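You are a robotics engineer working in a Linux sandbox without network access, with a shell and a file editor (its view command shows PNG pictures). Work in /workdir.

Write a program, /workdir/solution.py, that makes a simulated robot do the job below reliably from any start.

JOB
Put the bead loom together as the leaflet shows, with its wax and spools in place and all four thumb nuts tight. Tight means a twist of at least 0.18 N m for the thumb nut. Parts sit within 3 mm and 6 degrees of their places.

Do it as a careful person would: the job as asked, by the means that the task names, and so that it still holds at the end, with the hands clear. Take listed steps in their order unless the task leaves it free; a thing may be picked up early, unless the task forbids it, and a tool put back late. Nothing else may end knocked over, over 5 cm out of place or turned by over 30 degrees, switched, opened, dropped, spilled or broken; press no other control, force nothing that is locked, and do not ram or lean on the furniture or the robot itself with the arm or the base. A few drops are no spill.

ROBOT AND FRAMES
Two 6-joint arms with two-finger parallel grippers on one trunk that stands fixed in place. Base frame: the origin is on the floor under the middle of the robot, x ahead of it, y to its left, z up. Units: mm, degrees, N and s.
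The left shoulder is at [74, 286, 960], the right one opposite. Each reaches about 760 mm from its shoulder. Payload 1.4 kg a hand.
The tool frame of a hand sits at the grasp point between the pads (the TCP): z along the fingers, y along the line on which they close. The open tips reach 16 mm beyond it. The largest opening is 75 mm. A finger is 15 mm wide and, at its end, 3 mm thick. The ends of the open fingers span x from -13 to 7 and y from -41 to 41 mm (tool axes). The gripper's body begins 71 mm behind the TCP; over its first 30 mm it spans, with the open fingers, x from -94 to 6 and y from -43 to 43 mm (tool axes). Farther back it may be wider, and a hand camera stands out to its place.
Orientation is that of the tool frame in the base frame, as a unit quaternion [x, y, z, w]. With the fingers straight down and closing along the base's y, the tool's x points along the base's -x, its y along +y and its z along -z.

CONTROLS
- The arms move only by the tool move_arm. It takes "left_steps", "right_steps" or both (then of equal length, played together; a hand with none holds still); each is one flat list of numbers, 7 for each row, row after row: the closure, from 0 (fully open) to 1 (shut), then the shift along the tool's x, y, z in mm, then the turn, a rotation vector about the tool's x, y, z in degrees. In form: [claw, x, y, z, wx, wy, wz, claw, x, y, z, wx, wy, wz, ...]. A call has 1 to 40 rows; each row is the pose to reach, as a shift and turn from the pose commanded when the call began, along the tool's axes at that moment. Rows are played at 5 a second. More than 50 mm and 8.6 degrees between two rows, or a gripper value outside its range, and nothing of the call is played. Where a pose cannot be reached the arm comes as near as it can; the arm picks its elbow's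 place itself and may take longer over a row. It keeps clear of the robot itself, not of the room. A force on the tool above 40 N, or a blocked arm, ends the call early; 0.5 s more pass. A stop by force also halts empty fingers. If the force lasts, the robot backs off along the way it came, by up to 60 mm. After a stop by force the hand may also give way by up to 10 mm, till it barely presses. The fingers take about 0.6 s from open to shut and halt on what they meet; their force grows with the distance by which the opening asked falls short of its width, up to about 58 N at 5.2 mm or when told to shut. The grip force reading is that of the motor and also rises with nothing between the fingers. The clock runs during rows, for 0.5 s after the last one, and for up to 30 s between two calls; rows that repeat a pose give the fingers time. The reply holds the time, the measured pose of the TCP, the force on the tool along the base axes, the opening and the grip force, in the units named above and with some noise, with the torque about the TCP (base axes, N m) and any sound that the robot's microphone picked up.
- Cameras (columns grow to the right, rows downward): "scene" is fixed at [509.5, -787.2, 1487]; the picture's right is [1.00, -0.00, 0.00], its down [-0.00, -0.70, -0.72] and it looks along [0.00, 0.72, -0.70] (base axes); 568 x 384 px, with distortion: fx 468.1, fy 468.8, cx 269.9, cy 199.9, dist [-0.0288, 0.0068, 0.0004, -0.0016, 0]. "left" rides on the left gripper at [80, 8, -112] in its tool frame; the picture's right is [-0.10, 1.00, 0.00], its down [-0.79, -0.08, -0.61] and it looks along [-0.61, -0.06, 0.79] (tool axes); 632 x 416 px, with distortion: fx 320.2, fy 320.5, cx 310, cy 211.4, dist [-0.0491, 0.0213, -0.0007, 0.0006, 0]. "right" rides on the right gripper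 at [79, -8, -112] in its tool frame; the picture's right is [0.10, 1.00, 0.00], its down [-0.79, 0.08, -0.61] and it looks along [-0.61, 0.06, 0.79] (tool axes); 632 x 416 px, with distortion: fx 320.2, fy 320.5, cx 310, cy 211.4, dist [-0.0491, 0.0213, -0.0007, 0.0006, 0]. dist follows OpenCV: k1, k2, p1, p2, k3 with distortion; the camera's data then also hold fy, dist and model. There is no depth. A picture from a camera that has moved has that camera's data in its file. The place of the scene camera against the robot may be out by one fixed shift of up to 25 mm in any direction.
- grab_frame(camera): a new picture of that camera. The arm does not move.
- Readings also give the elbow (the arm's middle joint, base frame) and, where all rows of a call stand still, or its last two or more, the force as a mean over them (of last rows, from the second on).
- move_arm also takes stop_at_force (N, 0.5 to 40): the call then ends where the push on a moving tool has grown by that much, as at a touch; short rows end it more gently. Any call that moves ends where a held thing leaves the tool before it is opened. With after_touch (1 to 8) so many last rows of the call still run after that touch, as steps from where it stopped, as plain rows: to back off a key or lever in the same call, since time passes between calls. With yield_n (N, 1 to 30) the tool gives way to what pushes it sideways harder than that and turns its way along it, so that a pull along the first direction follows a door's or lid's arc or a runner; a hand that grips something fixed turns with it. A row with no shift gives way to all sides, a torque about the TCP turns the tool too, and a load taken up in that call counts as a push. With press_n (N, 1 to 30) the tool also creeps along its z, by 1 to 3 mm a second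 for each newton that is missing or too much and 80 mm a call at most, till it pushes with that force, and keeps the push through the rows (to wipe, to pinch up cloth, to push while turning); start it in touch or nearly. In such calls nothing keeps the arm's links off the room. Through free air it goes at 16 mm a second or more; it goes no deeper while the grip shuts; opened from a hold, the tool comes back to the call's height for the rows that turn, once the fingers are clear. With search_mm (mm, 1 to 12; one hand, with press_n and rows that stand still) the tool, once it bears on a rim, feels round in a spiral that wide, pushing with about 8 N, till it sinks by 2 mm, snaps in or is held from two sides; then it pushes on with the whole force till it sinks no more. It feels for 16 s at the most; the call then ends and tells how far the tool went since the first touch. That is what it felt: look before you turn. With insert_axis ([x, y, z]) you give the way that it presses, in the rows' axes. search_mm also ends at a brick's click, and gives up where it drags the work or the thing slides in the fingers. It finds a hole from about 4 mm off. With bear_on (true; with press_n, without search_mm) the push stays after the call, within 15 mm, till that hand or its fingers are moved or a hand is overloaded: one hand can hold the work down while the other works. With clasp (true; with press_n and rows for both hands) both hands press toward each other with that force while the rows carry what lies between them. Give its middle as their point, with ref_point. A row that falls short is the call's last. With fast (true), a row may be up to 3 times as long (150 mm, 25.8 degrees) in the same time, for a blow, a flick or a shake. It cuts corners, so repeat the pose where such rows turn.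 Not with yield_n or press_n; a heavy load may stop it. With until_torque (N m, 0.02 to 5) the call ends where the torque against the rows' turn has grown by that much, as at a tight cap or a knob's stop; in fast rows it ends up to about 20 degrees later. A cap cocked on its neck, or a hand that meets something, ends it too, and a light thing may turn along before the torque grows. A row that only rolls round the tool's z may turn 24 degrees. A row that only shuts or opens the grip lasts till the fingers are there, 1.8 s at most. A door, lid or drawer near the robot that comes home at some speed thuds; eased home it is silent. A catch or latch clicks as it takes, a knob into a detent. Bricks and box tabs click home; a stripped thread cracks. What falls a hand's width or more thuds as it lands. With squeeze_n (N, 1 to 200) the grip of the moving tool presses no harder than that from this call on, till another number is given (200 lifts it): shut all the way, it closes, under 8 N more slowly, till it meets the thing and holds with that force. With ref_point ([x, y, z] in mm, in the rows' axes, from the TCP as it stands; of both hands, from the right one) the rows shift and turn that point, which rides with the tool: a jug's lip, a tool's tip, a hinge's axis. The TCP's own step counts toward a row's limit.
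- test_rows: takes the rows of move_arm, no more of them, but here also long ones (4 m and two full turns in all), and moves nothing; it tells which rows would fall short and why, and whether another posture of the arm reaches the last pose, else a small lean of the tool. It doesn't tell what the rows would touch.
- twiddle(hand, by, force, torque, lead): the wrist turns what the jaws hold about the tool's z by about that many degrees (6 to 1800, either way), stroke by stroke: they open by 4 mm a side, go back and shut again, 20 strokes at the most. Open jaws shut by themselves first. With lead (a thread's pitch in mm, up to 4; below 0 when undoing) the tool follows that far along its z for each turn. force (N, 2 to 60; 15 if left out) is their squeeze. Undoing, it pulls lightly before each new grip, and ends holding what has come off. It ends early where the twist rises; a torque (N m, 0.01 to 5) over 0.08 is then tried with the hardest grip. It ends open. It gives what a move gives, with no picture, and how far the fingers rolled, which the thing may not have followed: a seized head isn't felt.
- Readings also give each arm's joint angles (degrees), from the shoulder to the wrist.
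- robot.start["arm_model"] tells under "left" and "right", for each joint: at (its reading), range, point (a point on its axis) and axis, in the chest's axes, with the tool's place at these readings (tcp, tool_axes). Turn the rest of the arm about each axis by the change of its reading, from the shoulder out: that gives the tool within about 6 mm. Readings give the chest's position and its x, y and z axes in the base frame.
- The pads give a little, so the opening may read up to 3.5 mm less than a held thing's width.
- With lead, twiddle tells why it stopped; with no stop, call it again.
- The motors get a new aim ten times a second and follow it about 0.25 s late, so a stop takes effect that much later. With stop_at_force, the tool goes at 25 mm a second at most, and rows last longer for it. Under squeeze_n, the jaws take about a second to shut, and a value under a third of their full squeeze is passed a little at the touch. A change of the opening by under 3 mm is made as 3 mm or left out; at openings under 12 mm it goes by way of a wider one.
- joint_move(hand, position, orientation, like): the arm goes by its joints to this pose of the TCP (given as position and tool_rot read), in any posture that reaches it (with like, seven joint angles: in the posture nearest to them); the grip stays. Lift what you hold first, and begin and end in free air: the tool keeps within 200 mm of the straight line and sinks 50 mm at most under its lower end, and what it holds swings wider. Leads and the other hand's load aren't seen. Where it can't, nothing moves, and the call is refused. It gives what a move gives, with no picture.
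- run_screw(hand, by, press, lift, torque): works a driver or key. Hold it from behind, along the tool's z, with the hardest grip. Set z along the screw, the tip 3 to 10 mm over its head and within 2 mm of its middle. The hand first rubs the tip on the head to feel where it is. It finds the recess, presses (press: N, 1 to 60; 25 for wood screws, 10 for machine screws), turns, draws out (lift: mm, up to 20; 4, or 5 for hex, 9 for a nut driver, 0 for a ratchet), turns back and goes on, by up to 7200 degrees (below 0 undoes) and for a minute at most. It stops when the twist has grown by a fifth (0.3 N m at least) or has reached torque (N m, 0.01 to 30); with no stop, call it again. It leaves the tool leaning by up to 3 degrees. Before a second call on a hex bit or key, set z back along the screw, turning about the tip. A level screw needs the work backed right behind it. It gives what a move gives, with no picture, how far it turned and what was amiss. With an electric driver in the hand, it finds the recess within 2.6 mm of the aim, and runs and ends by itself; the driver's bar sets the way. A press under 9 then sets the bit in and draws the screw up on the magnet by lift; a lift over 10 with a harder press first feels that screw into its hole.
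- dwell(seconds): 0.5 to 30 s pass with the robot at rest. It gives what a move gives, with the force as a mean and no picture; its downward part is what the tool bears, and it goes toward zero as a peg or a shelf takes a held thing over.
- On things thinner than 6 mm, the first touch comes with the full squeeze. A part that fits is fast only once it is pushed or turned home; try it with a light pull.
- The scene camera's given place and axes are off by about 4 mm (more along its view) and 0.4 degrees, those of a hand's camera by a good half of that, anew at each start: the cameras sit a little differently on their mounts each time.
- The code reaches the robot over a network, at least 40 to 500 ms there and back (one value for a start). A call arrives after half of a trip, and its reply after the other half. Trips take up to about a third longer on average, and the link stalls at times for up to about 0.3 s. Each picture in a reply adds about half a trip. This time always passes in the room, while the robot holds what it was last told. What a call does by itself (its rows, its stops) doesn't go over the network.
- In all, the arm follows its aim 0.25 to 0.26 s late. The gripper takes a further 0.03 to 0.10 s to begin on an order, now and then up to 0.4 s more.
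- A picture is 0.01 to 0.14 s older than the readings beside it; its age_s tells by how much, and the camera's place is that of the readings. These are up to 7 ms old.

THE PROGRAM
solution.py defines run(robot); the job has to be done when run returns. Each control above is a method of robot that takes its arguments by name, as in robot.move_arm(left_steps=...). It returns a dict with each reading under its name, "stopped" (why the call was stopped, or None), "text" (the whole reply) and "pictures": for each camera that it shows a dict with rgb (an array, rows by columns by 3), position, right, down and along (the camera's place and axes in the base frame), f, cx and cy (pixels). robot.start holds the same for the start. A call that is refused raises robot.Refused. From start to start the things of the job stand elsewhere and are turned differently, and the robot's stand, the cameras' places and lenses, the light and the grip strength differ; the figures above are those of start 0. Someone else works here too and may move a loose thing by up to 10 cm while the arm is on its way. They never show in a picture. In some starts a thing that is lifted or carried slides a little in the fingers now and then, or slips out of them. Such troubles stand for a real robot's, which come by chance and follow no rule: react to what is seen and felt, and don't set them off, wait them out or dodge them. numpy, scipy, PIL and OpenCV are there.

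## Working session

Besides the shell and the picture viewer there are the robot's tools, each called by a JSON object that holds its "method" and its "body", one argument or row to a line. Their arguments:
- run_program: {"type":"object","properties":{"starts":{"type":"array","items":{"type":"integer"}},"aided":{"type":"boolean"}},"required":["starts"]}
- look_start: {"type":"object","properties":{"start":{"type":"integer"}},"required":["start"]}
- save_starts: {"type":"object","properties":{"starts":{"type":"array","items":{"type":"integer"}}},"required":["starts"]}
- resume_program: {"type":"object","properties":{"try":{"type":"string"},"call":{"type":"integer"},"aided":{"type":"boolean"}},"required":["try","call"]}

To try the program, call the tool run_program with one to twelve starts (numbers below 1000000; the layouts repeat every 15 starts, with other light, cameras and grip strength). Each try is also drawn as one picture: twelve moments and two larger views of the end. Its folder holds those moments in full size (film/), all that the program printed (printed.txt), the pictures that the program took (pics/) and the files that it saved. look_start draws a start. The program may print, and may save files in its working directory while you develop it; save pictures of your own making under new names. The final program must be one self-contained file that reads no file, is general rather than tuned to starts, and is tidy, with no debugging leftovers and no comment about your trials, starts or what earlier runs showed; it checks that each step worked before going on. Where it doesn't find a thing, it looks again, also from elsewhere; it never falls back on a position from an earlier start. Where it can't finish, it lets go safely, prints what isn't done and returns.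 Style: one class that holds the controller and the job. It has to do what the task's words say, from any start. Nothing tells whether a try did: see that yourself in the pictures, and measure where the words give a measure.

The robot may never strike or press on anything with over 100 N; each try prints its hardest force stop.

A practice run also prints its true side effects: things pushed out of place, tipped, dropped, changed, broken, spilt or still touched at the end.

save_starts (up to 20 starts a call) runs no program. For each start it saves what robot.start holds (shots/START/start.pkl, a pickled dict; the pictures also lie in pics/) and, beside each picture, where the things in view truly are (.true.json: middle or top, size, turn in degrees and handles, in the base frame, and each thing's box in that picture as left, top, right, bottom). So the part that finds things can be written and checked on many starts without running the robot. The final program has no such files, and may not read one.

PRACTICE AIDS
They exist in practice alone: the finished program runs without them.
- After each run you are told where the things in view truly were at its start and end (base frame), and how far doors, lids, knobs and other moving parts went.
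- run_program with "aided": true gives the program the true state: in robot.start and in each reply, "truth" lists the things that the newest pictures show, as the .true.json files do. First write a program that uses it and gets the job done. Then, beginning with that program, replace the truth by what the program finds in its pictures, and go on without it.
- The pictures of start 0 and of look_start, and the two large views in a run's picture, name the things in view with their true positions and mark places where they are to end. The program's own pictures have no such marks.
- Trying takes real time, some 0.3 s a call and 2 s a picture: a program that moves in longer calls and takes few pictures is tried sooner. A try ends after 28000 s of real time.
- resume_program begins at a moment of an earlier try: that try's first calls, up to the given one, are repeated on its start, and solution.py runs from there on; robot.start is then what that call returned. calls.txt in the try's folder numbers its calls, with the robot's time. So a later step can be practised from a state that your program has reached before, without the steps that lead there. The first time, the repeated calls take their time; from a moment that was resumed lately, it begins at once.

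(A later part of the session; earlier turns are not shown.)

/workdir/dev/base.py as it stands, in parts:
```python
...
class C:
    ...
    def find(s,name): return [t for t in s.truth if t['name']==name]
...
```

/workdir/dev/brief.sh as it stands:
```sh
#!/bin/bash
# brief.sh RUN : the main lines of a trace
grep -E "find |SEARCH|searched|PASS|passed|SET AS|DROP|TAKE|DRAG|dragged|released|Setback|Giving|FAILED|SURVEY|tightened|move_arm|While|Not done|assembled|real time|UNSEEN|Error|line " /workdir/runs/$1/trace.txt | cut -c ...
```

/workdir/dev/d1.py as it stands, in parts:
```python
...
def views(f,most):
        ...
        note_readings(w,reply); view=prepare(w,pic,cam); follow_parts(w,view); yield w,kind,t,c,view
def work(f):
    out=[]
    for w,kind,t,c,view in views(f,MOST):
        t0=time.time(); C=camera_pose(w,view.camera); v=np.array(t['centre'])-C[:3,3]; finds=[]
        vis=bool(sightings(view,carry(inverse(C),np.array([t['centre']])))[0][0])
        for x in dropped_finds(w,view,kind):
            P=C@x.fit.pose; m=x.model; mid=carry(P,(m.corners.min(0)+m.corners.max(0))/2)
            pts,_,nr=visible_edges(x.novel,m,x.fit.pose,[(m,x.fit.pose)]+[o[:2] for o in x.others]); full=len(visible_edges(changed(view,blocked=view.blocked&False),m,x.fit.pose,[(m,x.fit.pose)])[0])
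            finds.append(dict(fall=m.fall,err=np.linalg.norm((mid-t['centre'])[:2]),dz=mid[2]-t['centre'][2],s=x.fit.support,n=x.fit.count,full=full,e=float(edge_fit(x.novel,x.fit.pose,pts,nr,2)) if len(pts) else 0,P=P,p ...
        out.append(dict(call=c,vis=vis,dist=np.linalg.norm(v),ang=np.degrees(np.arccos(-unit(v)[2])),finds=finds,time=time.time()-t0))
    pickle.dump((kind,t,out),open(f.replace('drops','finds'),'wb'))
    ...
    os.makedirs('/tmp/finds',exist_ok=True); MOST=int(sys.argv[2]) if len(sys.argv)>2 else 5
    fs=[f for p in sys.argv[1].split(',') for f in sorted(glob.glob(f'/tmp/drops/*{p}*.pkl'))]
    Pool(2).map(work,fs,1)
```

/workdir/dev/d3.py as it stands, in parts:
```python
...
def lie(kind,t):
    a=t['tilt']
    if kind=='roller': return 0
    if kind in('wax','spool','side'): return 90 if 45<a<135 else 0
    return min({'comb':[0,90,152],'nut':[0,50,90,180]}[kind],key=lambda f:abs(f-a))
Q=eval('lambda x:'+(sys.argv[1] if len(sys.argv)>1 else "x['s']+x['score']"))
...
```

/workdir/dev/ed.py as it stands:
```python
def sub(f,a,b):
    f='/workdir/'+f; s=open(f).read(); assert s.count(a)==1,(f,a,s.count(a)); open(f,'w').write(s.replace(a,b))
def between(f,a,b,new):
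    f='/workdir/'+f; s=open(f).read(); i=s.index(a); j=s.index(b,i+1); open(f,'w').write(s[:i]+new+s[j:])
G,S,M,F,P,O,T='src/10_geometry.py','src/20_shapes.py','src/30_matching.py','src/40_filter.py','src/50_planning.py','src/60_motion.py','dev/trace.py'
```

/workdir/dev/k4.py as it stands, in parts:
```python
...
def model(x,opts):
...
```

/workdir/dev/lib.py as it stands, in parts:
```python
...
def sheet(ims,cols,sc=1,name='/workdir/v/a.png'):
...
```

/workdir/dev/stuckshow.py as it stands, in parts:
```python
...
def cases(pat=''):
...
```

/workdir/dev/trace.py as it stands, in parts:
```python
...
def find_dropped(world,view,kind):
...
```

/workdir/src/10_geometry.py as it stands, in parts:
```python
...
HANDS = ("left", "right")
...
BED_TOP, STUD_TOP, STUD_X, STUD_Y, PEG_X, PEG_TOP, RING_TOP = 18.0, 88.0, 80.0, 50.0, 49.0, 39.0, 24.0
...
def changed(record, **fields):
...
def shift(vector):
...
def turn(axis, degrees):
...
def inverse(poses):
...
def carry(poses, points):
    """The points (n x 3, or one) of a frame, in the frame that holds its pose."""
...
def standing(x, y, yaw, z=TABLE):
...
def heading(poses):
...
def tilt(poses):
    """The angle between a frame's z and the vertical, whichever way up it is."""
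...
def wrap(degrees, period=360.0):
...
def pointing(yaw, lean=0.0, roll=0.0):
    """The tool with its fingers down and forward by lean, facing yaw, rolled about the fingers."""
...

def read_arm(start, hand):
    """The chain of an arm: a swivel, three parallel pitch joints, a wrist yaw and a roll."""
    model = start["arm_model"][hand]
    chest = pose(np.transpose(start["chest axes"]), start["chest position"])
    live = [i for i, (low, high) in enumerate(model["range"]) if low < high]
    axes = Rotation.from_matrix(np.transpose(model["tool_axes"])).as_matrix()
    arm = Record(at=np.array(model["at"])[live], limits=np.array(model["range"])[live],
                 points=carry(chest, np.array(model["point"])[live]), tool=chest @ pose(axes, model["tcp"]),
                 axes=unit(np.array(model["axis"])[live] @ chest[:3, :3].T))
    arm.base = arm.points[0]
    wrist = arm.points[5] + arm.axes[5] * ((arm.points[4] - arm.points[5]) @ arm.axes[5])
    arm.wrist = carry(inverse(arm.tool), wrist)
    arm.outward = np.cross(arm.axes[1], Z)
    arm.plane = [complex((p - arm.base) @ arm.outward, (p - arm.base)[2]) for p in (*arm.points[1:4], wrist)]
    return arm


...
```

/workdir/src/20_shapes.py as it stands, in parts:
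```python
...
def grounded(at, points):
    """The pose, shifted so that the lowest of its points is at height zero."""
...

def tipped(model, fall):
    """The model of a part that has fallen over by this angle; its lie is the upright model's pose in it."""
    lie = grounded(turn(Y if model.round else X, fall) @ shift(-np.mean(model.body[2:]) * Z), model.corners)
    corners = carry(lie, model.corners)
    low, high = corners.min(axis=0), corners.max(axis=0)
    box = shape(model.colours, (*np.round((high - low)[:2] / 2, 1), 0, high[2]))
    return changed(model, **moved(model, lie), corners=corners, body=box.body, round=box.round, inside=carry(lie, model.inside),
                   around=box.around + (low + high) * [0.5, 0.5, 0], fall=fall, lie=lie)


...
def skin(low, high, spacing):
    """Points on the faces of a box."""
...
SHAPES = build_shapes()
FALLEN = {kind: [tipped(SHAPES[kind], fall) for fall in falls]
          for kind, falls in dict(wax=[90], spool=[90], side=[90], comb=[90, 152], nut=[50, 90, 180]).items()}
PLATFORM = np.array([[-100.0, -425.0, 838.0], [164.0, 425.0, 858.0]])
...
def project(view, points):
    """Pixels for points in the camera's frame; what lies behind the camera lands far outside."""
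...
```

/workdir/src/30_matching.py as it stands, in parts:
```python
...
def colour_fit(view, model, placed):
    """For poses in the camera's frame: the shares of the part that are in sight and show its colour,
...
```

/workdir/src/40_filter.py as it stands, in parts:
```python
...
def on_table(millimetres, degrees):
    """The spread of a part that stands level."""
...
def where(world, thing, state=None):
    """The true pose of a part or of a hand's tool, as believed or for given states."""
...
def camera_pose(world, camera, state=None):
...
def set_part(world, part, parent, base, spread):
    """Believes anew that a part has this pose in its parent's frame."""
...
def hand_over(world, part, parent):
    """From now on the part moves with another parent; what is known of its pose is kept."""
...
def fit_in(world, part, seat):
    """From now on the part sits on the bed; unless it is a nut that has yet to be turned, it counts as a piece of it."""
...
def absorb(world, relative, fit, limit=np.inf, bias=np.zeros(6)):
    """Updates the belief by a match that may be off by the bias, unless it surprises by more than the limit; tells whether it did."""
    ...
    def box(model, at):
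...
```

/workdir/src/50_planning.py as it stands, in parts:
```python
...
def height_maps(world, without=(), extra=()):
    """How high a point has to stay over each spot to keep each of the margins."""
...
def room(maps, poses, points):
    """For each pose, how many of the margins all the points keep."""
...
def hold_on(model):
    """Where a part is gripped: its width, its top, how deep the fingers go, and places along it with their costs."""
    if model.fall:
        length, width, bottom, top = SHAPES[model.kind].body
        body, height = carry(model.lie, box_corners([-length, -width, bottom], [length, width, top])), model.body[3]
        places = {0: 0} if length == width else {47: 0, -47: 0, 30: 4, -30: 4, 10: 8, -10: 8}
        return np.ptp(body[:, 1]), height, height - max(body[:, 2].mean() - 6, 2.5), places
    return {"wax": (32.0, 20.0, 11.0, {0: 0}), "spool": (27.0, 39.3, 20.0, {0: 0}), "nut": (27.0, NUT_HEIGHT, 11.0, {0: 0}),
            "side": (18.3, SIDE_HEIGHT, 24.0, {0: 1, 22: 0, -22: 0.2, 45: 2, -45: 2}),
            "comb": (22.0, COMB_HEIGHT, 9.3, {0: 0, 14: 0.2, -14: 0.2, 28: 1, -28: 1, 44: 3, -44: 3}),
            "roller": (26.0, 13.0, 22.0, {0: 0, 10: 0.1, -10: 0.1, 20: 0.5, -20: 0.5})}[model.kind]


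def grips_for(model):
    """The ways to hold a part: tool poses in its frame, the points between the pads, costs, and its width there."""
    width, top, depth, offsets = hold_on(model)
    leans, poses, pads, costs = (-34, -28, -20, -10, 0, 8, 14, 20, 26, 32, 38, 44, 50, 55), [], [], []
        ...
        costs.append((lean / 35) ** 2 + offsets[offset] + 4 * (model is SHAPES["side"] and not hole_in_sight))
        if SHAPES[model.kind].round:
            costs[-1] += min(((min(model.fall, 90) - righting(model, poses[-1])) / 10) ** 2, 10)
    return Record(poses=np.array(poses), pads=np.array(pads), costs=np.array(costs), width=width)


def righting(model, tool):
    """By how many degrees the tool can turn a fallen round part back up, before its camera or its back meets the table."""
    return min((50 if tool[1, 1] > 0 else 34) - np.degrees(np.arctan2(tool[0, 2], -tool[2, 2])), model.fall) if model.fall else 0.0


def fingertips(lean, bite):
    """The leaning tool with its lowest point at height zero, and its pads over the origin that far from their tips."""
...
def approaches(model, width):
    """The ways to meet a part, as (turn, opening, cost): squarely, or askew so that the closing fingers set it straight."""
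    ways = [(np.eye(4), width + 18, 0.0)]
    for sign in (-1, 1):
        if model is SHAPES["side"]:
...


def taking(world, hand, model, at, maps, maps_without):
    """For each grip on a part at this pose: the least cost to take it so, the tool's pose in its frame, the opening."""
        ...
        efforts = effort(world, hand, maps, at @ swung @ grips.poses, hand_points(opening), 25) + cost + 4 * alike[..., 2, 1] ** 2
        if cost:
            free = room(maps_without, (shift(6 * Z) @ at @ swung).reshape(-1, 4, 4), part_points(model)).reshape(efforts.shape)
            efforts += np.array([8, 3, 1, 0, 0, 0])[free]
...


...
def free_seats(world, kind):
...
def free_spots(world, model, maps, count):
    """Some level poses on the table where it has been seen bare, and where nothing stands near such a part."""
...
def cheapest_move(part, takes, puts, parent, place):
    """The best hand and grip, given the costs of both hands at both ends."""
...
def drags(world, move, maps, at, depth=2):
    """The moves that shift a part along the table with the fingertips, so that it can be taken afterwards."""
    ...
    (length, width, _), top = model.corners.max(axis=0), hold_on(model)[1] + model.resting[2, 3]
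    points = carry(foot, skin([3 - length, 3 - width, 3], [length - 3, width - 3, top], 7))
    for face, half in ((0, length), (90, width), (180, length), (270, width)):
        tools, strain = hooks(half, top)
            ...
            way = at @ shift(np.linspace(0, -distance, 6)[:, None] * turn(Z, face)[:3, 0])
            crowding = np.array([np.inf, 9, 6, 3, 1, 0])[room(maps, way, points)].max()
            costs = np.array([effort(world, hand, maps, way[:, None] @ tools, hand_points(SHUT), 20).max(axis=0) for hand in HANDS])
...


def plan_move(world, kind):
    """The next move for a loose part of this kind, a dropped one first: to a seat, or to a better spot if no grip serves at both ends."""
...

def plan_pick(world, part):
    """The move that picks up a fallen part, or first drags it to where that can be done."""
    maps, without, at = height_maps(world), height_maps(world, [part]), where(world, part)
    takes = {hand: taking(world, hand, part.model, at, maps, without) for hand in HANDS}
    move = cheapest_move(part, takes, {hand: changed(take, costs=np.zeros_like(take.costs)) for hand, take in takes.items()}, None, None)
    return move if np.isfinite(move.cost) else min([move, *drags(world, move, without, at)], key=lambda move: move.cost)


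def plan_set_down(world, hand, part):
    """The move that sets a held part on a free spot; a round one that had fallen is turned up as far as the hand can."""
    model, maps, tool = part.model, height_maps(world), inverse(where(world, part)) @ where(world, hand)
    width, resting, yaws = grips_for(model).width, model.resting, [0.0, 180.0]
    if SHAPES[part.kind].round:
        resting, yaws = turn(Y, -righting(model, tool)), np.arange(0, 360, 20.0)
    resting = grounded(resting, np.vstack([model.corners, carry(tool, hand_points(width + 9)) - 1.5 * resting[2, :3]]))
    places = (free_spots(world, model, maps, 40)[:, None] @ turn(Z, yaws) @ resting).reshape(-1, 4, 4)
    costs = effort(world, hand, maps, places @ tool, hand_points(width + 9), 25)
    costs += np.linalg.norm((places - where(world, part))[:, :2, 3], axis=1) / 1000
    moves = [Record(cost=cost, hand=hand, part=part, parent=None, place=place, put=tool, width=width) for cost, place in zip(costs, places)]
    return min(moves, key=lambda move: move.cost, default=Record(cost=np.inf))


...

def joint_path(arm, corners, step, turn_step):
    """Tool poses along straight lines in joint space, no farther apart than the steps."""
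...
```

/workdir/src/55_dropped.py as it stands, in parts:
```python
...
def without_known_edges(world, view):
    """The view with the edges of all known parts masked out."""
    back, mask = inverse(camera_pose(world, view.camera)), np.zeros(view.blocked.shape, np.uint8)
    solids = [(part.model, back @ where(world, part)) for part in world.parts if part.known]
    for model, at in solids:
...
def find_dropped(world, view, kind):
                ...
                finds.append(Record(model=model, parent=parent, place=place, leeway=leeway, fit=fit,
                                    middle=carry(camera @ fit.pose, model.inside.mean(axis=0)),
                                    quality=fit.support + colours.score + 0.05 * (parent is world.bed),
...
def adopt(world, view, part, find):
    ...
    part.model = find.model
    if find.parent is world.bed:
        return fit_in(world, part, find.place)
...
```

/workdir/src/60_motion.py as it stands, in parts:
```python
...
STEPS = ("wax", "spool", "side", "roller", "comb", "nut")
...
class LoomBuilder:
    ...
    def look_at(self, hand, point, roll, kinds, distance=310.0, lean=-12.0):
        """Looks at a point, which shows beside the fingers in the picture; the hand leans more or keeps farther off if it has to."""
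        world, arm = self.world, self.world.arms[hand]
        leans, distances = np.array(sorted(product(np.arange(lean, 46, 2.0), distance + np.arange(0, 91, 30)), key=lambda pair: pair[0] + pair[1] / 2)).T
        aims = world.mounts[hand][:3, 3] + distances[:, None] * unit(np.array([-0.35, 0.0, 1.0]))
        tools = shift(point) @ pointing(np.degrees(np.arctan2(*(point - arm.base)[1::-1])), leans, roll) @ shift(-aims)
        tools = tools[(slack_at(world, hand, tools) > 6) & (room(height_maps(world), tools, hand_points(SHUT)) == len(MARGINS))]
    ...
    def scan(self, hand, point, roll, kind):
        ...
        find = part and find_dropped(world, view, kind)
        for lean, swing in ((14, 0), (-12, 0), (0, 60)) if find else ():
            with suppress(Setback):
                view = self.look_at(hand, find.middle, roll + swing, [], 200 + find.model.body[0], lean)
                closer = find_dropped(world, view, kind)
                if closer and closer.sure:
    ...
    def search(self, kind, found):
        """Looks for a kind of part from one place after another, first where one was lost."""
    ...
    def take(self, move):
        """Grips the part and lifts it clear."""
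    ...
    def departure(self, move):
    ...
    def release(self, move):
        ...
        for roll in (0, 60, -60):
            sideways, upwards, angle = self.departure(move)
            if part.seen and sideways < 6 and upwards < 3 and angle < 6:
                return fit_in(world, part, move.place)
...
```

```bash
cd /workdir/dev; sed -n 1,60p show.py | tail -22; python3 show.py 047_start102 102r,102,121r,121 3 200,90,420,250 2>&1 | tail -2
```

```text
    return d,log,bel,n0
def picture(log,i,cam=None):
    name,k,r=log[i]; p=dict(r['pictures'][cam or k['camera']])
    if np.asarray(p['rgb']).ndim<3: p['rgb']=cv2.imdecode(p['rgb'],1)
    return p
def mod(k): return SHAPES[k] if isinstance(k,str) else [m for m in FALLEN[k[0]] if m.fall==k[1]][0]
def drawn(log,bel,i,k=2,draw=True):
    cam,C,parts=bel[i]; view=read_picture(picture(log,i,cam))
    im=cv2.resize(view.rgb[:,:,::-1],None,fx=k,fy=k,interpolation=cv2.INTER_CUBIC); back=inverse(C); S=[(mod(p[0]),back@p[1]) for p in parts]
    for kind,P,seen,sup in parts if draw else []:
        _,px,_=visible_edges(view,mod(kind),back@P,S,5.0)
        for u in px: cv2.circle(im,tuple(np.round(((u+.5)*k-.5)*16).astype(int)),18,(0,255,0) if seen else (255,0,255),-1,cv2.LINE_AA,4)
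        if len(px): cv2.putText(im,str(kind)+(' %.2f'%sup if sup else ''),tuple(np.maximum(px.min(0)*k,12).astype(int)),0,.5,(0,0,0),1,cv2.LINE_AA)
    return im
if __name__=='__main__':
    d,log,bel,n0=load_run(sys.argv[1]); ims=[]
    k=float(sys.argv[3]) if len(sys.argv)>3 else 1.4
    for c in sys.argv[2].split(','):
        raw=c.endswith('r'); c=int(c.rstrip('r')); i=min(bel,key=lambda j:abs(j-(c-n0)+.1)); im=drawn(log,bel,i,k,not raw)
        if len(sys.argv)>4: x0,y0,x1,y1=[int(k*int(v)) for v in sys.argv[4].split(',')]; im=im[y0:y1,x0:x1].copy()
        cv2.putText(im,str(i+n0),(5,im.shape[0]-8),0,.7,(0,255,255),2); ims.append(im)
    sheet(ims,2 if len(ims)<=4 else 3)
```

View /workdir/v/a.png

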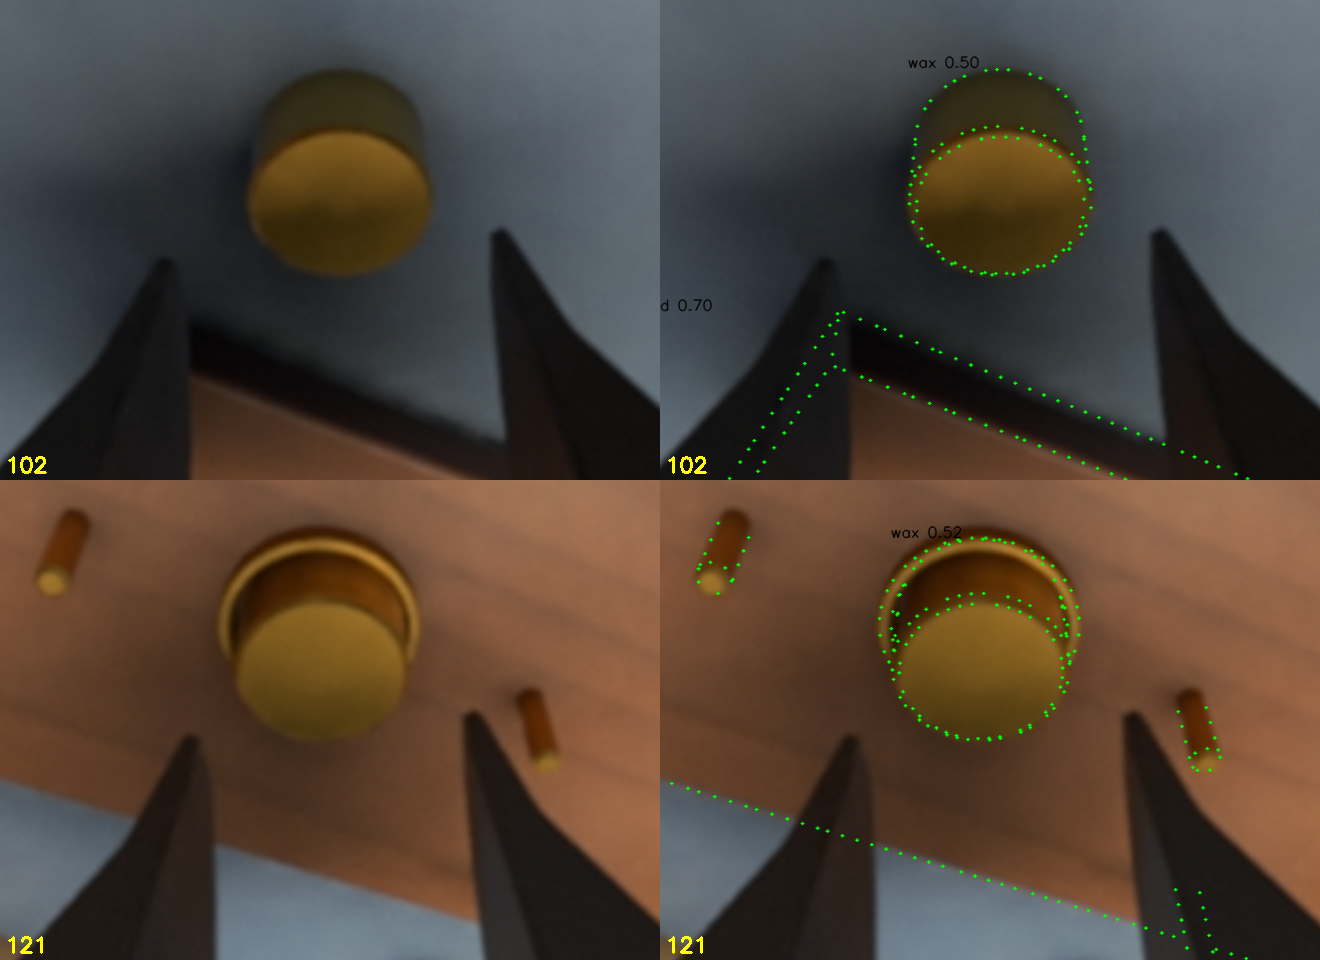

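```bash
cd /workdir/dev && cat > /tmp/e.py <<'E'
from ed import *
D='src/55_dropped.py'
sub(D,'''    """The view with the edges of all known parts masked out."""''','''    """The view with the leaflet's drawings and the edges of all known parts masked out."""''')
sub(D,'''    back, mask = inverse(camera_pose(world, view.camera)), np.zeros(view.blocked.shape, np.uint8)
''','''    back, mask = inverse(camera_pose(world, view.camera)), cv2.morphologyEx(view.colours["print"], cv2.MORPH_OPEN, np.ones((61, 61)))
''')
sub(D,'''middle=carry(camera @ fit.pose, model.inside.mean(axis=0)),''','''middle=camera @ fit.pose @ shift(np.mean(model.body[2:]) * Z),''')
between(D,'''    if find.parent is world.bed:''','''    absorb(''','''    set_part(world, part, find.parent, find.place, find.leeway * [2, 2, 1, 1, 1, 0.02 if part.model.round else 2])
''')
s=open('/workdir/'+D).read()+'''    hand_over(world, part, None)
    for seat in free_seats(world, part.kind):
        if sits(world, part, seat):
            fit_in(world, part, seat)
'''; open('/workdir/'+D,'w').write(s)
sub(P,'''def joint_path(''','''def sits(world, part, seat):
    """Tells whether a part is home on this seat. The wax looks higher than it is if its sharp edge is up."""
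    sideways, upwards, angle = departure(part.model, where(world, part), where(world, world.bed) @ seat)
    return not part.model.fall and sideways < 6 and abs(upwards) < (5 if part.kind == "wax" or upwards < 0 else 3) and angle < 6


def joint_path(''')
sub(P,'''abs(upwards) < (5 if part.kind == "wax" or upwards < 0 else 3)''','''-8 < upwards < (5 if part.kind == "wax" else 3)''')
sub(O,'''            sideways, upwards, angle = self.departure(move)
            if part.seen and sideways < 6 and upwards < 3 and angle < 6:''','''            if part.seen and sits(world, part, move.place):''')
between(O,'''        for lean, swing in''','''                closer = ''','''        for lean, share, swing in ((14, 1, 0), (-12, 0.7, 0), (0, 0, 60)) if find else ():
            with suppress(Setback):
                point, length = find.middle[:3, 3], find.model.body[0]
                broadside = wrap(2 * (bearing(world.arms[hand], point) + 90 - heading(find.middle))) / 2 if length > 30 else roll
                view = self.look_at(hand, point, share * broadside + swing, [], 200 + length, lean)
''')
sub(O,'''pointing(np.degrees(np.arctan2(*(point - arm.base)[1::-1])), leans, roll)''','''pointing(bearing(world.arms[hand], point), leans, roll)''')
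sub(O,'''        world, arm = self.world, self.world.arms[hand]
        leans, distances = np.array(sorted(product(np.arange(lean, 46, 2.0), distance + np.arange(0, 91, 30)), key=lambda pair: pair[0] + pair[1] / 2)).T''',
'''        world, choices = self.world, np.array(list(product(np.arange(lean, 46, 2.0), distance + np.arange(0, 91, 30))))
        leans, distances = choices[np.argsort(choices @ [1, 0.5], kind="stable")].T''')
sub(G,'''def read_arm(''','''def bearing(arm, point):
    """The direction in which a point lies from an arm's column."""
    return np.degrees(np.arctan2(*(point - arm.base)[1::-1]))


def read_arm(''')
# spun grips
sub(S,'''def tipped(model, fall):
    """The model of a part that has fallen over by this angle; its lie is the upright model's pose in it."""
    lie = grounded(turn(Y''','''def tipped(model, fall, spin=0):
    """The model of a part that has fallen over and spun round by these angles; its lie is the upright model's pose in it."""
    lie = grounded(turn(Z, spin) @ turn(Y''')
sub(S,'''fall=fall, lie=lie)''','''fall=fall, spin=spin, lie=lie)''')
sub(S,'''round=box.round, inside''','''round=fall == 180, inside''')
sub(P,'''    return min((50 if tool[1, 1] > 0 else 34) - np.degrees(np.arctan2(tool[0, 2], -tool[2, 2])), model.fall) if model.fall else 0.0''',
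'''    lean = np.degrees(np.arctan2(tool[0, 2], -tool[2, 2]))
    return min((50 if tool[1, 1] > 0 else 34) - lean, model.fall) if model.fall and not model.spin else 0.0''')
between(P,'def plan_pick','def plan_set_down','''def plan_pick(world, part):
    """The move that picks up a fallen part. If there is no room for that, it is dragged, or a round one is gripped anyhow."""
    def pick(model):
        takes = {hand: taking(world, hand, model, at @ turn(Z, part.model.spin - model.spin), maps, without) for hand in HANDS}
        puts = {hand: changed(take, costs=np.zeros_like(take.costs)) for hand, take in takes.items()}
        return cheapest_move(changed(part, model=model), takes, puts, None, None)

    maps, without, at = height_maps(world), height_maps(world, [part]), where(world, part)
    moves = [pick(part.model)]
    if np.isinf(moves[0].cost):
        moves += drags(world, moves[0], without, at)
        moves += [pick(tipped(SHAPES[part.kind], part.model.fall, spin)) for spin in range(15, 180, 15) if SHAPES[part.kind].round]
    move = min(moves, key=lambda move: move.cost)
    if move.part.model is not part.model:
        set_part(world, part, None, at @ turn(Z, part.model.spin - move.part.model.spin), on_table(3.0, 3.0))
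        part.model = move.part.model
    return changed(move, part=part)


''')
sub(P,'''{0: 0, 10: 0.1, -10: 0.1, 20: 0.5, -20: 0.5})''','''{0: 0, 10: 0.1, -10: 0.1, 20: 0.5, -20: 0.5, 30: 3, -30: 3})''')
between(P,'''    width, top, depth, offsets = hold_on(model)''','''        if SHAPES[model.kind].round:
            costs[-1]''','''    width, top, usual, offsets = hold_on(model)
    leans, poses, pads, costs = (-34, -28, -20, -10, 0, 8, 14, 20, 26, 32, 38, 44, 50, 55), [], [], []
    flips, leans = ((0, 180), leans[:-1]) if model.fall else ([0], leans[2:])
    for flip, lean, offset, depth in product(flips, leans, offsets, (usual, usual - 5) if model.kind == "roller" else [usual]):
        hole_in_sight = any(-62 < x - offset < np.interp(lean, (0, 14, 26), (42, 70, 150)) for x in (-STUD_X, STUD_X))
        pads.append([offset, 0, top - depth / 2])
        poses.append(standing(offset, 0, flip, top - depth) @ fingertips(lean, min(depth / 2, 8)))
        costs.append((lean / 35) ** 2 + offsets[offset] + usual - depth + 4 * (model is SHAPES["side"] and not hole_in_sight))
''')
sub(P,'''    ways = [(np.eye(4), width + 18, 0.0)]
''','''    ways = [(np.eye(4), width + 18, 0.0), (np.eye(4), width + 11, 6.0)]
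''')
sub(P,'''        if cost:
            free''','''        if askew[1, 1] < 1:
            free''')
sub(P,'''    points = carry(foot, skin([3 - length, 3 - width, 3], [length - 3, width - 3, top], 7))
''','''    points, core = (carry(foot, skin([inset - length, inset - width, inset], [length - inset, width - inset, top], 7)) for inset in (3, min(width, 9)))
''')
sub(P,'''np.array([np.inf, 9, 6, 3, 1, 0])[room(maps, way, points)].max()''','''np.array([20, 9, 6, 3, 1, 0])[room(maps, way, points)].max() if room(maps, way, core).all() else np.inf''')
sub(P,'''    places = (free_spots(world, model, maps, 40)[:, None] @ turn(Z, yaws)''','''    places = (free_spots(world, model, maps, 720 // len(yaws))[:, None] @ turn(Z, yaws)''')
sub(P,'''    costs += np.linalg.norm((places - where(world, part))[:, :2, 3], axis=1) / 1000
''','''    costs += np.array([np.inf, 9, 6, 3, 1, 0])[room(maps, shift(3 * Z) @ places, model.corners)]
    costs += np.linalg.norm((places - where(world, part))[:, :2, 3], axis=1) / 1000
''')
E
PYTHONPATH=. python3 /tmp/e.py && cat > stuck2.py <<'E'
from stuckshow import *
for n,w,p in cases(*sys.argv[1:]):
    at=where(w,p)
    if at[0,3]>680: continue
    t=time.time(); f=p.model.fall; m=plan_pick(w,p) if f else plan_move(w,p.kind)
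    print(n,p.kind,f,'%.0fs'%(time.time()-t),'DRAG' if m.grip is None else 'TAKE','cost %.1f'%m.cost,m.hand,'spin',getattr(p.model,'spin',0),'open',round(m.opening),'tool',m.take[:3,3].round(),'tilt %.0f'%tilt(m.take),'' if m.place is None else (m.place[:2,3]-at[:2,3]).round())
E
python3 stuck2.py; grep -n "def tilt" -A4 ../src/10_geometry.py
```

```text
047_100_99 spool 90 2s TAKE cost 12.0 left spin 90 open 57 tool [-7.  0. 24.] tilt 38 
047_101_476 roller 0 2s TAKE cost 7.2 left spin 0 open 44 tool [-6. -2. 13.] tilt 22 [-531. -232.]
047_103_802 nut 90 4s TAKE cost inf left spin 0 open 44 tool [ 2.  0. 25.] tilt 34 
047_104_106 spool 90 2s TAKE cost 12.0 right spin 135 open 65 tool [-7.  0. 24.] tilt 38 
047_104_362 roller 0 26s DRAG cost 26.9 left spin 0 open 8 tool [81.  0. 24.] tilt 20 [-115.    3.]
047_104_55 wax 90 2s TAKE cost 13.8 right spin 45 open 54 tool [-8.  0. 25.] tilt 50 
047_107_160 spool 90 3s TAKE cost 11.4 right spin 135 open 65 tool [-6.  0. 25.] tilt 26 
047_107_300 side 0 1s TAKE cost 3.0 left spin 0 open 36 tool [30. -0. 38.] tilt 44 [-625.  -58.]
047_107_356 side 90 3s TAKE cost inf left spin 0 open 64 tool [49.  0. 20.] tilt 34 
97:def tilt(poses):
98-    """The angle between a frame's z and the vertical, whichever way up it is."""
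99-    return np.degrees(np.arccos(np.minimum(np.abs(poses[..., 2, 2]), 1.0)))
100-
101-
```

```bash
cd /workdir/dev && python3 - <<'E'
from ed import *
sub(S,'round=fall == 180','round=model.round and fall == 180')
import re,glob,collections
c=collections.defaultdict(list)
for f in glob.glob('/workdir/runs/04[27]*/trace.txt'):
    for l in open(f):
        m=re.search(r'DROPPED (\w+).*, (\d+)\)$',l.strip())
        if m: c[m.group(1)].append(int(m.group(2)))
for k,v in c.items(): print(k,sorted(v))
E
rm /tmp/drops/* /tmp/finds/*; sed -i "s/>='039'/>='042'/; s/Pool(4)/Pool(2)/" mkdrops.py; time python3 mkdrops.py; awk '/^\[53[4-9] /,/^\[545 /' ../runs/047_start103/trace.txt | cut -c1-180 | head -20
```

```text
wax [0, 0, 0, 0, 0, 0, 0, 0, 0, 90, 90, 90, 90, 90, 90, 90, 90, 90, 90, 90, 180, 180, 180, 180, 180, 180, 180]
spool [0, 0, 0, 0, 0, 0, 1, 89, 90, 90, 90, 90, 90, 90, 90, 90, 90, 90, 90, 180]
side [0, 0, 0, 0, 0, 0, 0, 0, 0, 0, 7, 21, 60, 90, 90, 90, 90, 90, 90, 90, 90, 90, 102]
roller [9, 9, 15, 39, 66, 123, 126, 161, 167, 170, 174]
comb [0, 0, 0, 0, 0, 0, 0, 0, 0, 7, 90, 90, 90, 148, 152]
nut [0, 0, 0, 0, 0, 0, 0, 0, 0, 0, 47, 90, 180, 180, 180]
201
[535 1024s]     load 0.38/269 0.55/275* 0.55/274  in hand  rel [-1.9  0.5 26.8] a3.4 bed 0.70 ([365.0, 309.0, 769.0], -157.0, 176)
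[537 1027s]     load 0.54/275* 0.55/275 0.54/276  in hand  rel [-0.2 -1.4 10.7] a0.4 bed None ([365.0, 306.0, 753.0], -158.0, 178)
[538 1029s]       down shake 0.0 [1.  2.  6.3] a0.4 F [-3.2, -1.0, 2.3] ([368.0, 307.0, 749.0], -158.0, 179)
[539 1030s]       down shake 0.0 [1.  1.8 5.7] a0.3 F [0.0, 1.2, 5.6] ([368.0, 307.0, 749.0], -157.0, 179)
[540 1032s]       down shake 0.925 [0.9 1.9 5.5] a0.7 F [-1.4, 0.5, 5.6] ([368.0, 307.0, 749.0], -157.0, 179)
[541 1032s]     load 0.55/274* 0.55/274 0.55/274  in hand  rel [0.7 1.5 5.3] a0.5 bed None ([368.0, 307.0, 749.0], -157.0, 179)
[542 1035s]       down shake 1.05 [0.8 2.3 5.5] a0.9 F [0.2, -0.2, 6.5] ([368.0, 306.0, 749.0], -157.0, 179)
[542 1035s]   LOWER FAILED
        align 0.36 -> 0.47 [-2.2  6.2 -5.9 -0.1  0.6  1.1] 213
[545 1038s]   released res79 com39 nut66 ([371.0, 308.0, 748.0], -161.0, 152) bed [([359.0, -210.0, 784.0], -90.0, 0)]
real	0m8.222s
user	0m10.786s
sys	0m3.510s
```

```bash
cd /workdir/dev && python3 - <<'E'
from ed import *
sub(S,'comb=[90, 152]','comb=[90, 152, 180]')
between('dev/d1.py','        for x in dropped_finds','        out.append(dict(call','''        if not vis and not ALL: continue
        got.clear(); find_dropped(w,view,kind)
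        for x in got:
            P=C@x.fit.pose; m=x.model; mid=x.middle[:3,3]
            finds.append(dict(fall=m.fall,err=np.linalg.norm((mid-t['centre'])[:2]),dz=mid[2]-t['centre'][2],s=x.fit.support,n=x.fit.count,full=0,e=x.quality,sure=x.sure,P=P,pose=x.fit.pose,**{k:float(v) for k,v in vars(colour_fit(view,m,x.fit.pose)).items()}))
''')
sub('dev/d1.py','def work(f):','''import builtins; got=[]; ALL=len(sys.argv)>3
def max(*a,**k):
    if 'default' in k and isinstance(a[0],list) and a[0] and hasattr(a[0][0],'sure'): got.extend(a[0])
    return builtins.max(*a,**k)
def work(f):''')
sub('dev/d1.py',"fs=[f for p in sys.argv[1].split(',') for f in sorted(glob.glob(f'/tmp/drops/*{p}*.pkl'))]","fs=[f for p in sys.argv[1].split(',') for f in sorted(glob.glob('/tmp/drops/*.pkl')) if p in f or p in STEPS and pickle.load(open(f,'rb'))[1]==p]")
E
time python3 d1.py comb,nut 3; python3 d3.py "x['e']" "x['sure']" | cut -c1-230
```

```text
{'ok': 0, 'miss': 117, 'none': 0, 'false': 0, 'lie': 0} ['042_37_2002comb', '042_37_2018comb', '042_37_2040comb', '042_37_2071comb', '042_40_0314comb', '042_40_0371comb', '042_40_0437nut', '042_40_0461nut', '042_40_0485nut', '042_
real	6m1.093s
user	11m41.111s
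sys	0m10.485s
```

```bash
cd /workdir/dev && sed -i 's/^def work(f):/import lib; lib.max=max\ndef work(f):/' d1.py && sed -i "s/'comb':\[0,90,152\]/'comb':[0,90,152,180]/" d3.py && time python3 d1.py comb,nut 3; python3 d3.py "x['e']" "x['sure']" | cut -c1-230
```

```text
lie 042_37_2002 2004 comb 0 d328 a43 f180 err3 dz-1 s0.75 e1.64 n135/0 own0.84 seen1.00 c0.89 | true f0 err4 dz-3 s0.75 e1.63 n182/0 own0.89 seen1.00 c0.88
lie 042_37_2040 2042 comb 0 d325 a48 f180 err5 dz-6 s0.76 e1.61 n124/0 own0.90 seen1.00 c0.85 | true f0 err4 dz-3 s0.73 e1.61 n163/0 own0.94 seen1.00 c0.88
lie 042_37_2040 2045 comb 0 d306 a48 f180 err5 dz-6 s0.80 e1.57 n130/0 own0.75 seen1.00 c0.77 | true f0 err4 dz-3 s0.75 e1.57 n177/0 own0.85 seen1.00 c0.82
false 042_40_0437 439 nut 90 d314 a26 f50 err114 dz16 s0.65 e1.62 n66/0 own0.95 seen1.00 c0.97 | true f90 err6 dz0 s0.63 e1.28 n59/0 own0.60 seen1.00 c0.65
lie 042_40_0509 511 nut 180 d316 a21 f50 err1 dz5 s0.64 e1.50 n55/0 own0.94 seen0.95 c0.86 | true f180 err1 dz0 s0.72 e1.50 n59/0 own0.96 seen1.00 c0.77
false 047_100_0591 593 comb 9 d241 a34 f180 err15 dz-11 s0.57 e0.86 n115/0 own0.95 seen1.00 c0.29 | true f0 err2 dz-6 s0.70 e1.09 n172/0 own1.00 seen0.77 c0.40
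false 047_101_0601 604 comb 0 d245 a23 f152 err13 dz7 s0.71 e1.32 n146/0 own0.98 seen1.00 c0.61 | true f0 err3 dz-3 s0.71 e1.19 n187/0 own0.98 seen1.00 c0.43
lie 047_103_0484 486 comb 0 d241 a15 f152 err3 dz-7 s0.78 e1.30 n137/0 own0.99 seen0.86 c0.52 | true f0 err3 dz-5 s0.72 e1.23 n162/0 own1.00 seen0.86 c0.51
lie 047_103_0484 488 comb 0 d255 a36 f180 err3 dz-5 s0.78 e1.42 n133/0 own0.93 seen0.95 c0.64 | true f0 err3 dz-4 s0.73 e1.40 n157/0 own0.97 seen0.91 c0.67
lie 047_103_0502 506 comb 0 d255 a35 f180 err2 dz-5 s0.81 e1.43 n115/0 own0.91 seen1.00 c0.62 | true f0 err2 dz-3 s0.73 e1.25 n157/0 own0.83 seen0.95 c0.53
lie 047_104_0423 425 comb 0 d249 a33 f180 err6 dz-7 s0.69 e1.27 n125/0 own0.99 seen1.00 c0.58 | true f0 err7 dz-19 s0.52 e0.95 n167/0 own0.70 seen1.00 c0.43
{'ok': 89, 'miss': 17, 'none': 0, 'false': 3, 'lie': 8} ['042_40_0437nut', '047_100_0756nut', '047_103_0484comb', '047_103_0502comb', '047_104_0423comb', '047_104_0489comb', '047_106_0571comb']
real	6m2.660s
user	11m41.576s
sys	0m12.260s
```

```bash
cd /workdir/dev && dev=1 ../dev/brief.sh 047_start103 150 | awk '/^\[48[0-9] /,/^\[53[0-9] /' | grep -v Setback | cut -c1-150 | head -24; cat > /tmp/c.py <<'E'
from d1 import *
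ims=[]
for n in ['047_start103_0484','047_start103_0502','047_start101_0601','047_start104_0423','042_start37_2002']:
    for w,kind,t,c,view in views(f'/tmp/drops/{n}.pkl',2):
        u=project(view,carry(inverse(camera_pose(w,view.camera)),np.array(t['centre']))).astype(int)
        im=np.pad(view.rgb[:,:,::-1],((200,200),(200,200),(0,0)))[u[1]+110:u[1]+290,u[0]+110:u[0]+290]
        im=cv2.resize(im,None,fx=1.7,fy=1.7,interpolation=cv2.INTER_CUBIC); cv2.putText(im,f'{n[9:]} {c}',(3,14),0,.5,(0,255,255),1); ims.append(im)
sheet(ims,5)
E
PYTHONPATH=. python3 /tmp/c.py
```

```text
[482 904s] DROPPED comb row 11 at [ 362. -292.  855.] in bed [ 80.   2. 115.] -> ([371.0, -307.0, 813.0], 87.0, 0)
[484 908s] SEARCH comb [([371.0, -307.0, 813.0], 87.0, 0), ([485.0, -563.0, 749.0], 177.0, 0)]
      find comb 20s (152, '', [368.0, -309.0, 803.0], 'tilt 22', 'd 259 s 0.78 q 1.30', True)
      find comb 29s (0, '', [368.0, -309.0, 812.0], 'tilt 1', 'd 264 s 0.73 q 1.40', True)
[488 920s]   searched [(0, [488.0, -565.0, 740.0], -93, np.float64(0.77)), (0, [374.0, -309.0, 803.0], -3, None)] [([371.0, -307.0, 813.0], 87.0, 0), 
[488 920s] TAKE comb right cost 2.4 lean 20 grip [ 7.  0. 20.] askew [0. 0.] at [ 374. -309.  803.] -> seat [-80.   0.] true ([371.0, -307.0, 813.0], 
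[500 946s] DROPPED comb row 2 at [ 373. -184.  856.] in bed [-28.  12. 116.] -> ([376.0, -261.0, 813.0], 89.0, 0)
[502 950s] SEARCH comb [([376.0, -261.0, 813.0], 89.0, 0), ([485.0, -563.0, 749.0], 177.0, 0)]
      find comb 22s (0, '', [374.0, -264.0, 804.0], 'tilt 11', 'd 262 s 0.68 q 1.19', False)
      find comb 24s (152, '', [382.0, -262.0, 810.0], 'tilt 20', 'd 264 s 0.76 q 1.26', True)
[506 962s]   searched [(0, [488.0, -565.0, 740.0], -93, np.float64(0.78)), (152, [377.0, -266.0, 802.0], 179, None)] [([376.0, -261.0, 813.0], 89.0, 0
[506 962s] TAKE comb152 right cost 5.5 lean 8 grip [34. -0. 21.] askew [-0.  0.] at [ 377. -266.  802.] -> SPOT  true ([376.0, -261.0, 813.0], 89.0, 0
[515 984s] PASS ON cost 7.1 [347.  60. 992.] [ 0.4 -0.9 -0.3] grip [36.  0. 20.] lean 26
[533 1021s]   passed ([269.0, 317.0, 998.0], -85.0, 159)Traceback (most recent call last):
  File "/tmp/c.py", line 1, in <module>
    from d1 import *
  File "/workdir/dev/d1.py", line 3, in <module>
    from lib import *
  File "/workdir/dev/lib.py", line 2, in <module>
    exec(compile(''.join(open(f).read() for f in sorted(glob.glob('/workdir/src/*.py'))),'/workdir/solution.py','exec'))
    ~~~~^^^^^^^^^^^^^^^^^^^^^^^^^^^^^^^^^^^^^^^^^^^^^^^^^^^^^^^^^^^^^^^^^^^^^^^^^^^^^^^^^^^^^^^^^^^^^^^^^^^^^^^^^^^^^^^^
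  File "/workdir/solution.py", line 11, in <module>
    import cv2
ModuleNotFoundError: No module named 'cv2'
```

View /workdir/v/a.png

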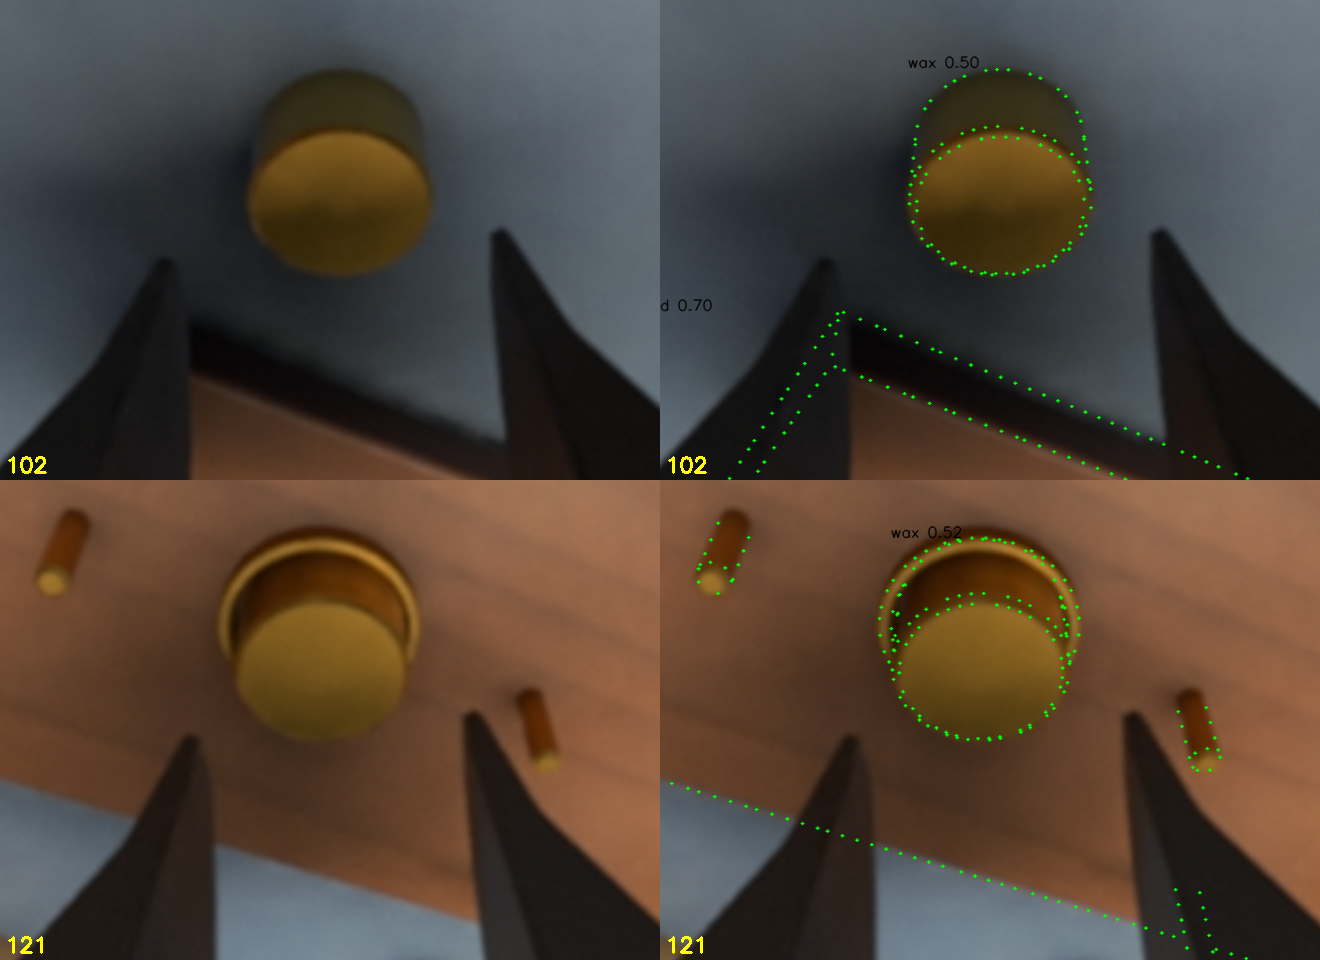

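```bash
cd /workdir/dev && for q in "x['e']+.25*np.log(x['n'])" "x['e']+.4*np.log(x['n'])" "x['e']-.5*x['score']+.3*np.log(x['n'])" "x['e']-.7*x['score']+.3*np.log(x['n'])" "x['e']-.7*x['score']+.4*np.log(x['n'])" "x['e']-.85*x['score']+.35*np.log(x['n'])"; do echo "$q"; python3 d3.py "$q" "x['s']>.5" | tail -1 | cut -c1-160; done; python3 d3.py "x['e']-.7*x['score']+.35*np.log(x['n'])" "x['s']>.5" | cut -c1-200; cat d4.py
```

```text
x['e']+.25*np.log(x['n'])
{'ok': 97, 'miss': 12, 'none': 0, 'false': 3, 'lie': 5} ['042_40_0437nut', '047_100_0756nut', '047_104_0423comb', '047_104_0489comb']
x['e']+.4*np.log(x['n'])
{'ok': 94, 'miss': 12, 'none': 0, 'false': 3, 'lie': 8} ['042_40_0437nut', '047_100_0756nut', '047_104_0423comb', '047_104_0489comb']
x['e']-.5*x['score']+.3*np.log(x['n'])
{'ok': 99, 'miss': 12, 'none': 0, 'false': 2, 'lie': 4} ['042_40_0437nut', '047_100_0756nut', '047_104_0423comb', '047_104_0489comb']
x['e']-.7*x['score']+.3*np.log(x['n'])
{'ok': 99, 'miss': 12, 'none': 0, 'false': 2, 'lie': 4} ['042_40_0437nut', '047_100_0756nut', '047_104_0423comb', '047_104_0489comb']
x['e']-.7*x['score']+.4*np.log(x['n'])
{'ok': 100, 'miss': 12, 'none': 0, 'false': 2, 'lie': 3} ['042_40_0437nut', '047_100_0756nut', '047_104_0423comb', '047_104_0489comb']
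x['e']-.85*x['score']+.35*np.log(x['n'])
{'ok': 100, 'miss': 12, 'none': 0, 'false': 2, 'lie': 3} ['042_40_0437nut', '047_100_0756nut', '047_104_0423comb', '047_104_0489comb']
false 042_40_0437 439 nut 90 d314 a26 f50 err114 dz16 s0.65 e1.62 n66/0 own0.95 seen1.00 c0.97 | true f90 err6 dz0 s0.63 e1.28 n59/0 own0.60 seen1.00 c0.65
lie 047_101_0620 622 nut 180 d307 a15 f0 err5 dz3 s0.65 e1.65 n87/0 own1.00 seen1.00 c1.00 | true f180 err4 dz0 s0.70 e1.68 n76/0 own0.97 seen1.00 c0.98
lie 047_101_0700 702 nut 180 d328 a28 f0 err5 dz3 s0.69 e1.69 n82/0 own1.00 seen1.00 c1.00 | true f180 err2 dz0 s0.72 e1.72 n70/0 own1.00 seen1.00 c1.00
lie 047_103_0484 486 comb 0 d241 a15 f152 err3 dz-7 s0.78 e1.30 n137/0 own0.99 seen0.86 c0.52 | true f0 err3 dz-5 s0.72 e1.23 n162/0 own1.00 seen0.86 c0.51
lie 047_103_0502 506 comb 0 d255 a35 f180 err2 dz-5 s0.81 e1.43 n115/0 own0.91 seen1.00 c0.62 | true f0 err2 dz-3 s0.73 e1.25 n157/0 own0.83 seen0.95 c0.53
lie 047_104_0423 425 comb 0 d249 a33 f180 err6 dz-7 s0.69 e1.27 n125/0 own0.99 seen1.00 c0.58 | true f0 err7 dz-19 s0.52 e0.95 n167/0 own0.70 seen1.00 c0.43
false 047_106_0551 555 comb 90 d249 a34 f90 err54 dz-7 s0.60 e0.75 n95/0 own0.63 seen0.66 c0.15 | true
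{'ok': 98, 'miss': 12, 'none': 0, 'false': 2, 'lie': 5} ['042_40_0437nut', '047_100_0756nut', '047_104_0423comb', '047_104_0489comb']
import glob,pickle,sys,numpy as np
exec(open('d3.py').read().split('Q=eval')[0])
D=[(f,*pickle.load(open(f,'rb'))) for f in sorted(glob.glob('/tmp/finds/*.pkl'))]
for q in sys.argv[1:]:
    Q=lambda x:eval(q,dict(x,c=x['score'],np=np)); M={}
    for f,kind,t,out in D:
        for o in out:
            good=[x for x in o['finds'] if x['err']<12 and x['fall']==lie(kind,t) and x['seen']>.9 and x['own']>.7]; bad=[x for x in o['finds'] if x['err']<(12 if kind in('nut','wax','spool') else 90) and (x['fall']!=lie(kind,t) or x['err']>12)]
            if good and bad and o['dist']<400: M.setdefault(kind,[]).append((max(map(Q,good))-max(map(Q,bad)),lie(kind,t),max(bad,key=Q)['fall'],o['dist'],o['ang']))
    print(q)
    for k,v in M.items(): print('  ',k,len(v),'med %.2f'%np.median([m[0] for m in v]),' '.join('%.2f(%d>%d d%.0f a%.0f)'%m for m in sorted(v)[:4]))
```

```bash
cd /workdir/dev && cp /tmp/c.py c_tmp.py && python3 c_tmp.py
```

```text
Traceback (most recent call last):
  File "/workdir/dev/c_tmp.py", line 7, in <module>
    im=cv2.resize(im,None,fx=1.7,fy=1.7,interpolation=cv2.INTER_CUBIC); cv2.putText(im,f'{n[9:]} {c}',(3,14),0,.5,(0,255,255),1); ims.append(im)
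cv2.error: OpenCV(4.12.0) /io/opencv/modules/imgproc/src/resize.cpp:4208: error: (-215:Assertion failed) !ssize.empty() in function 'resize'
```

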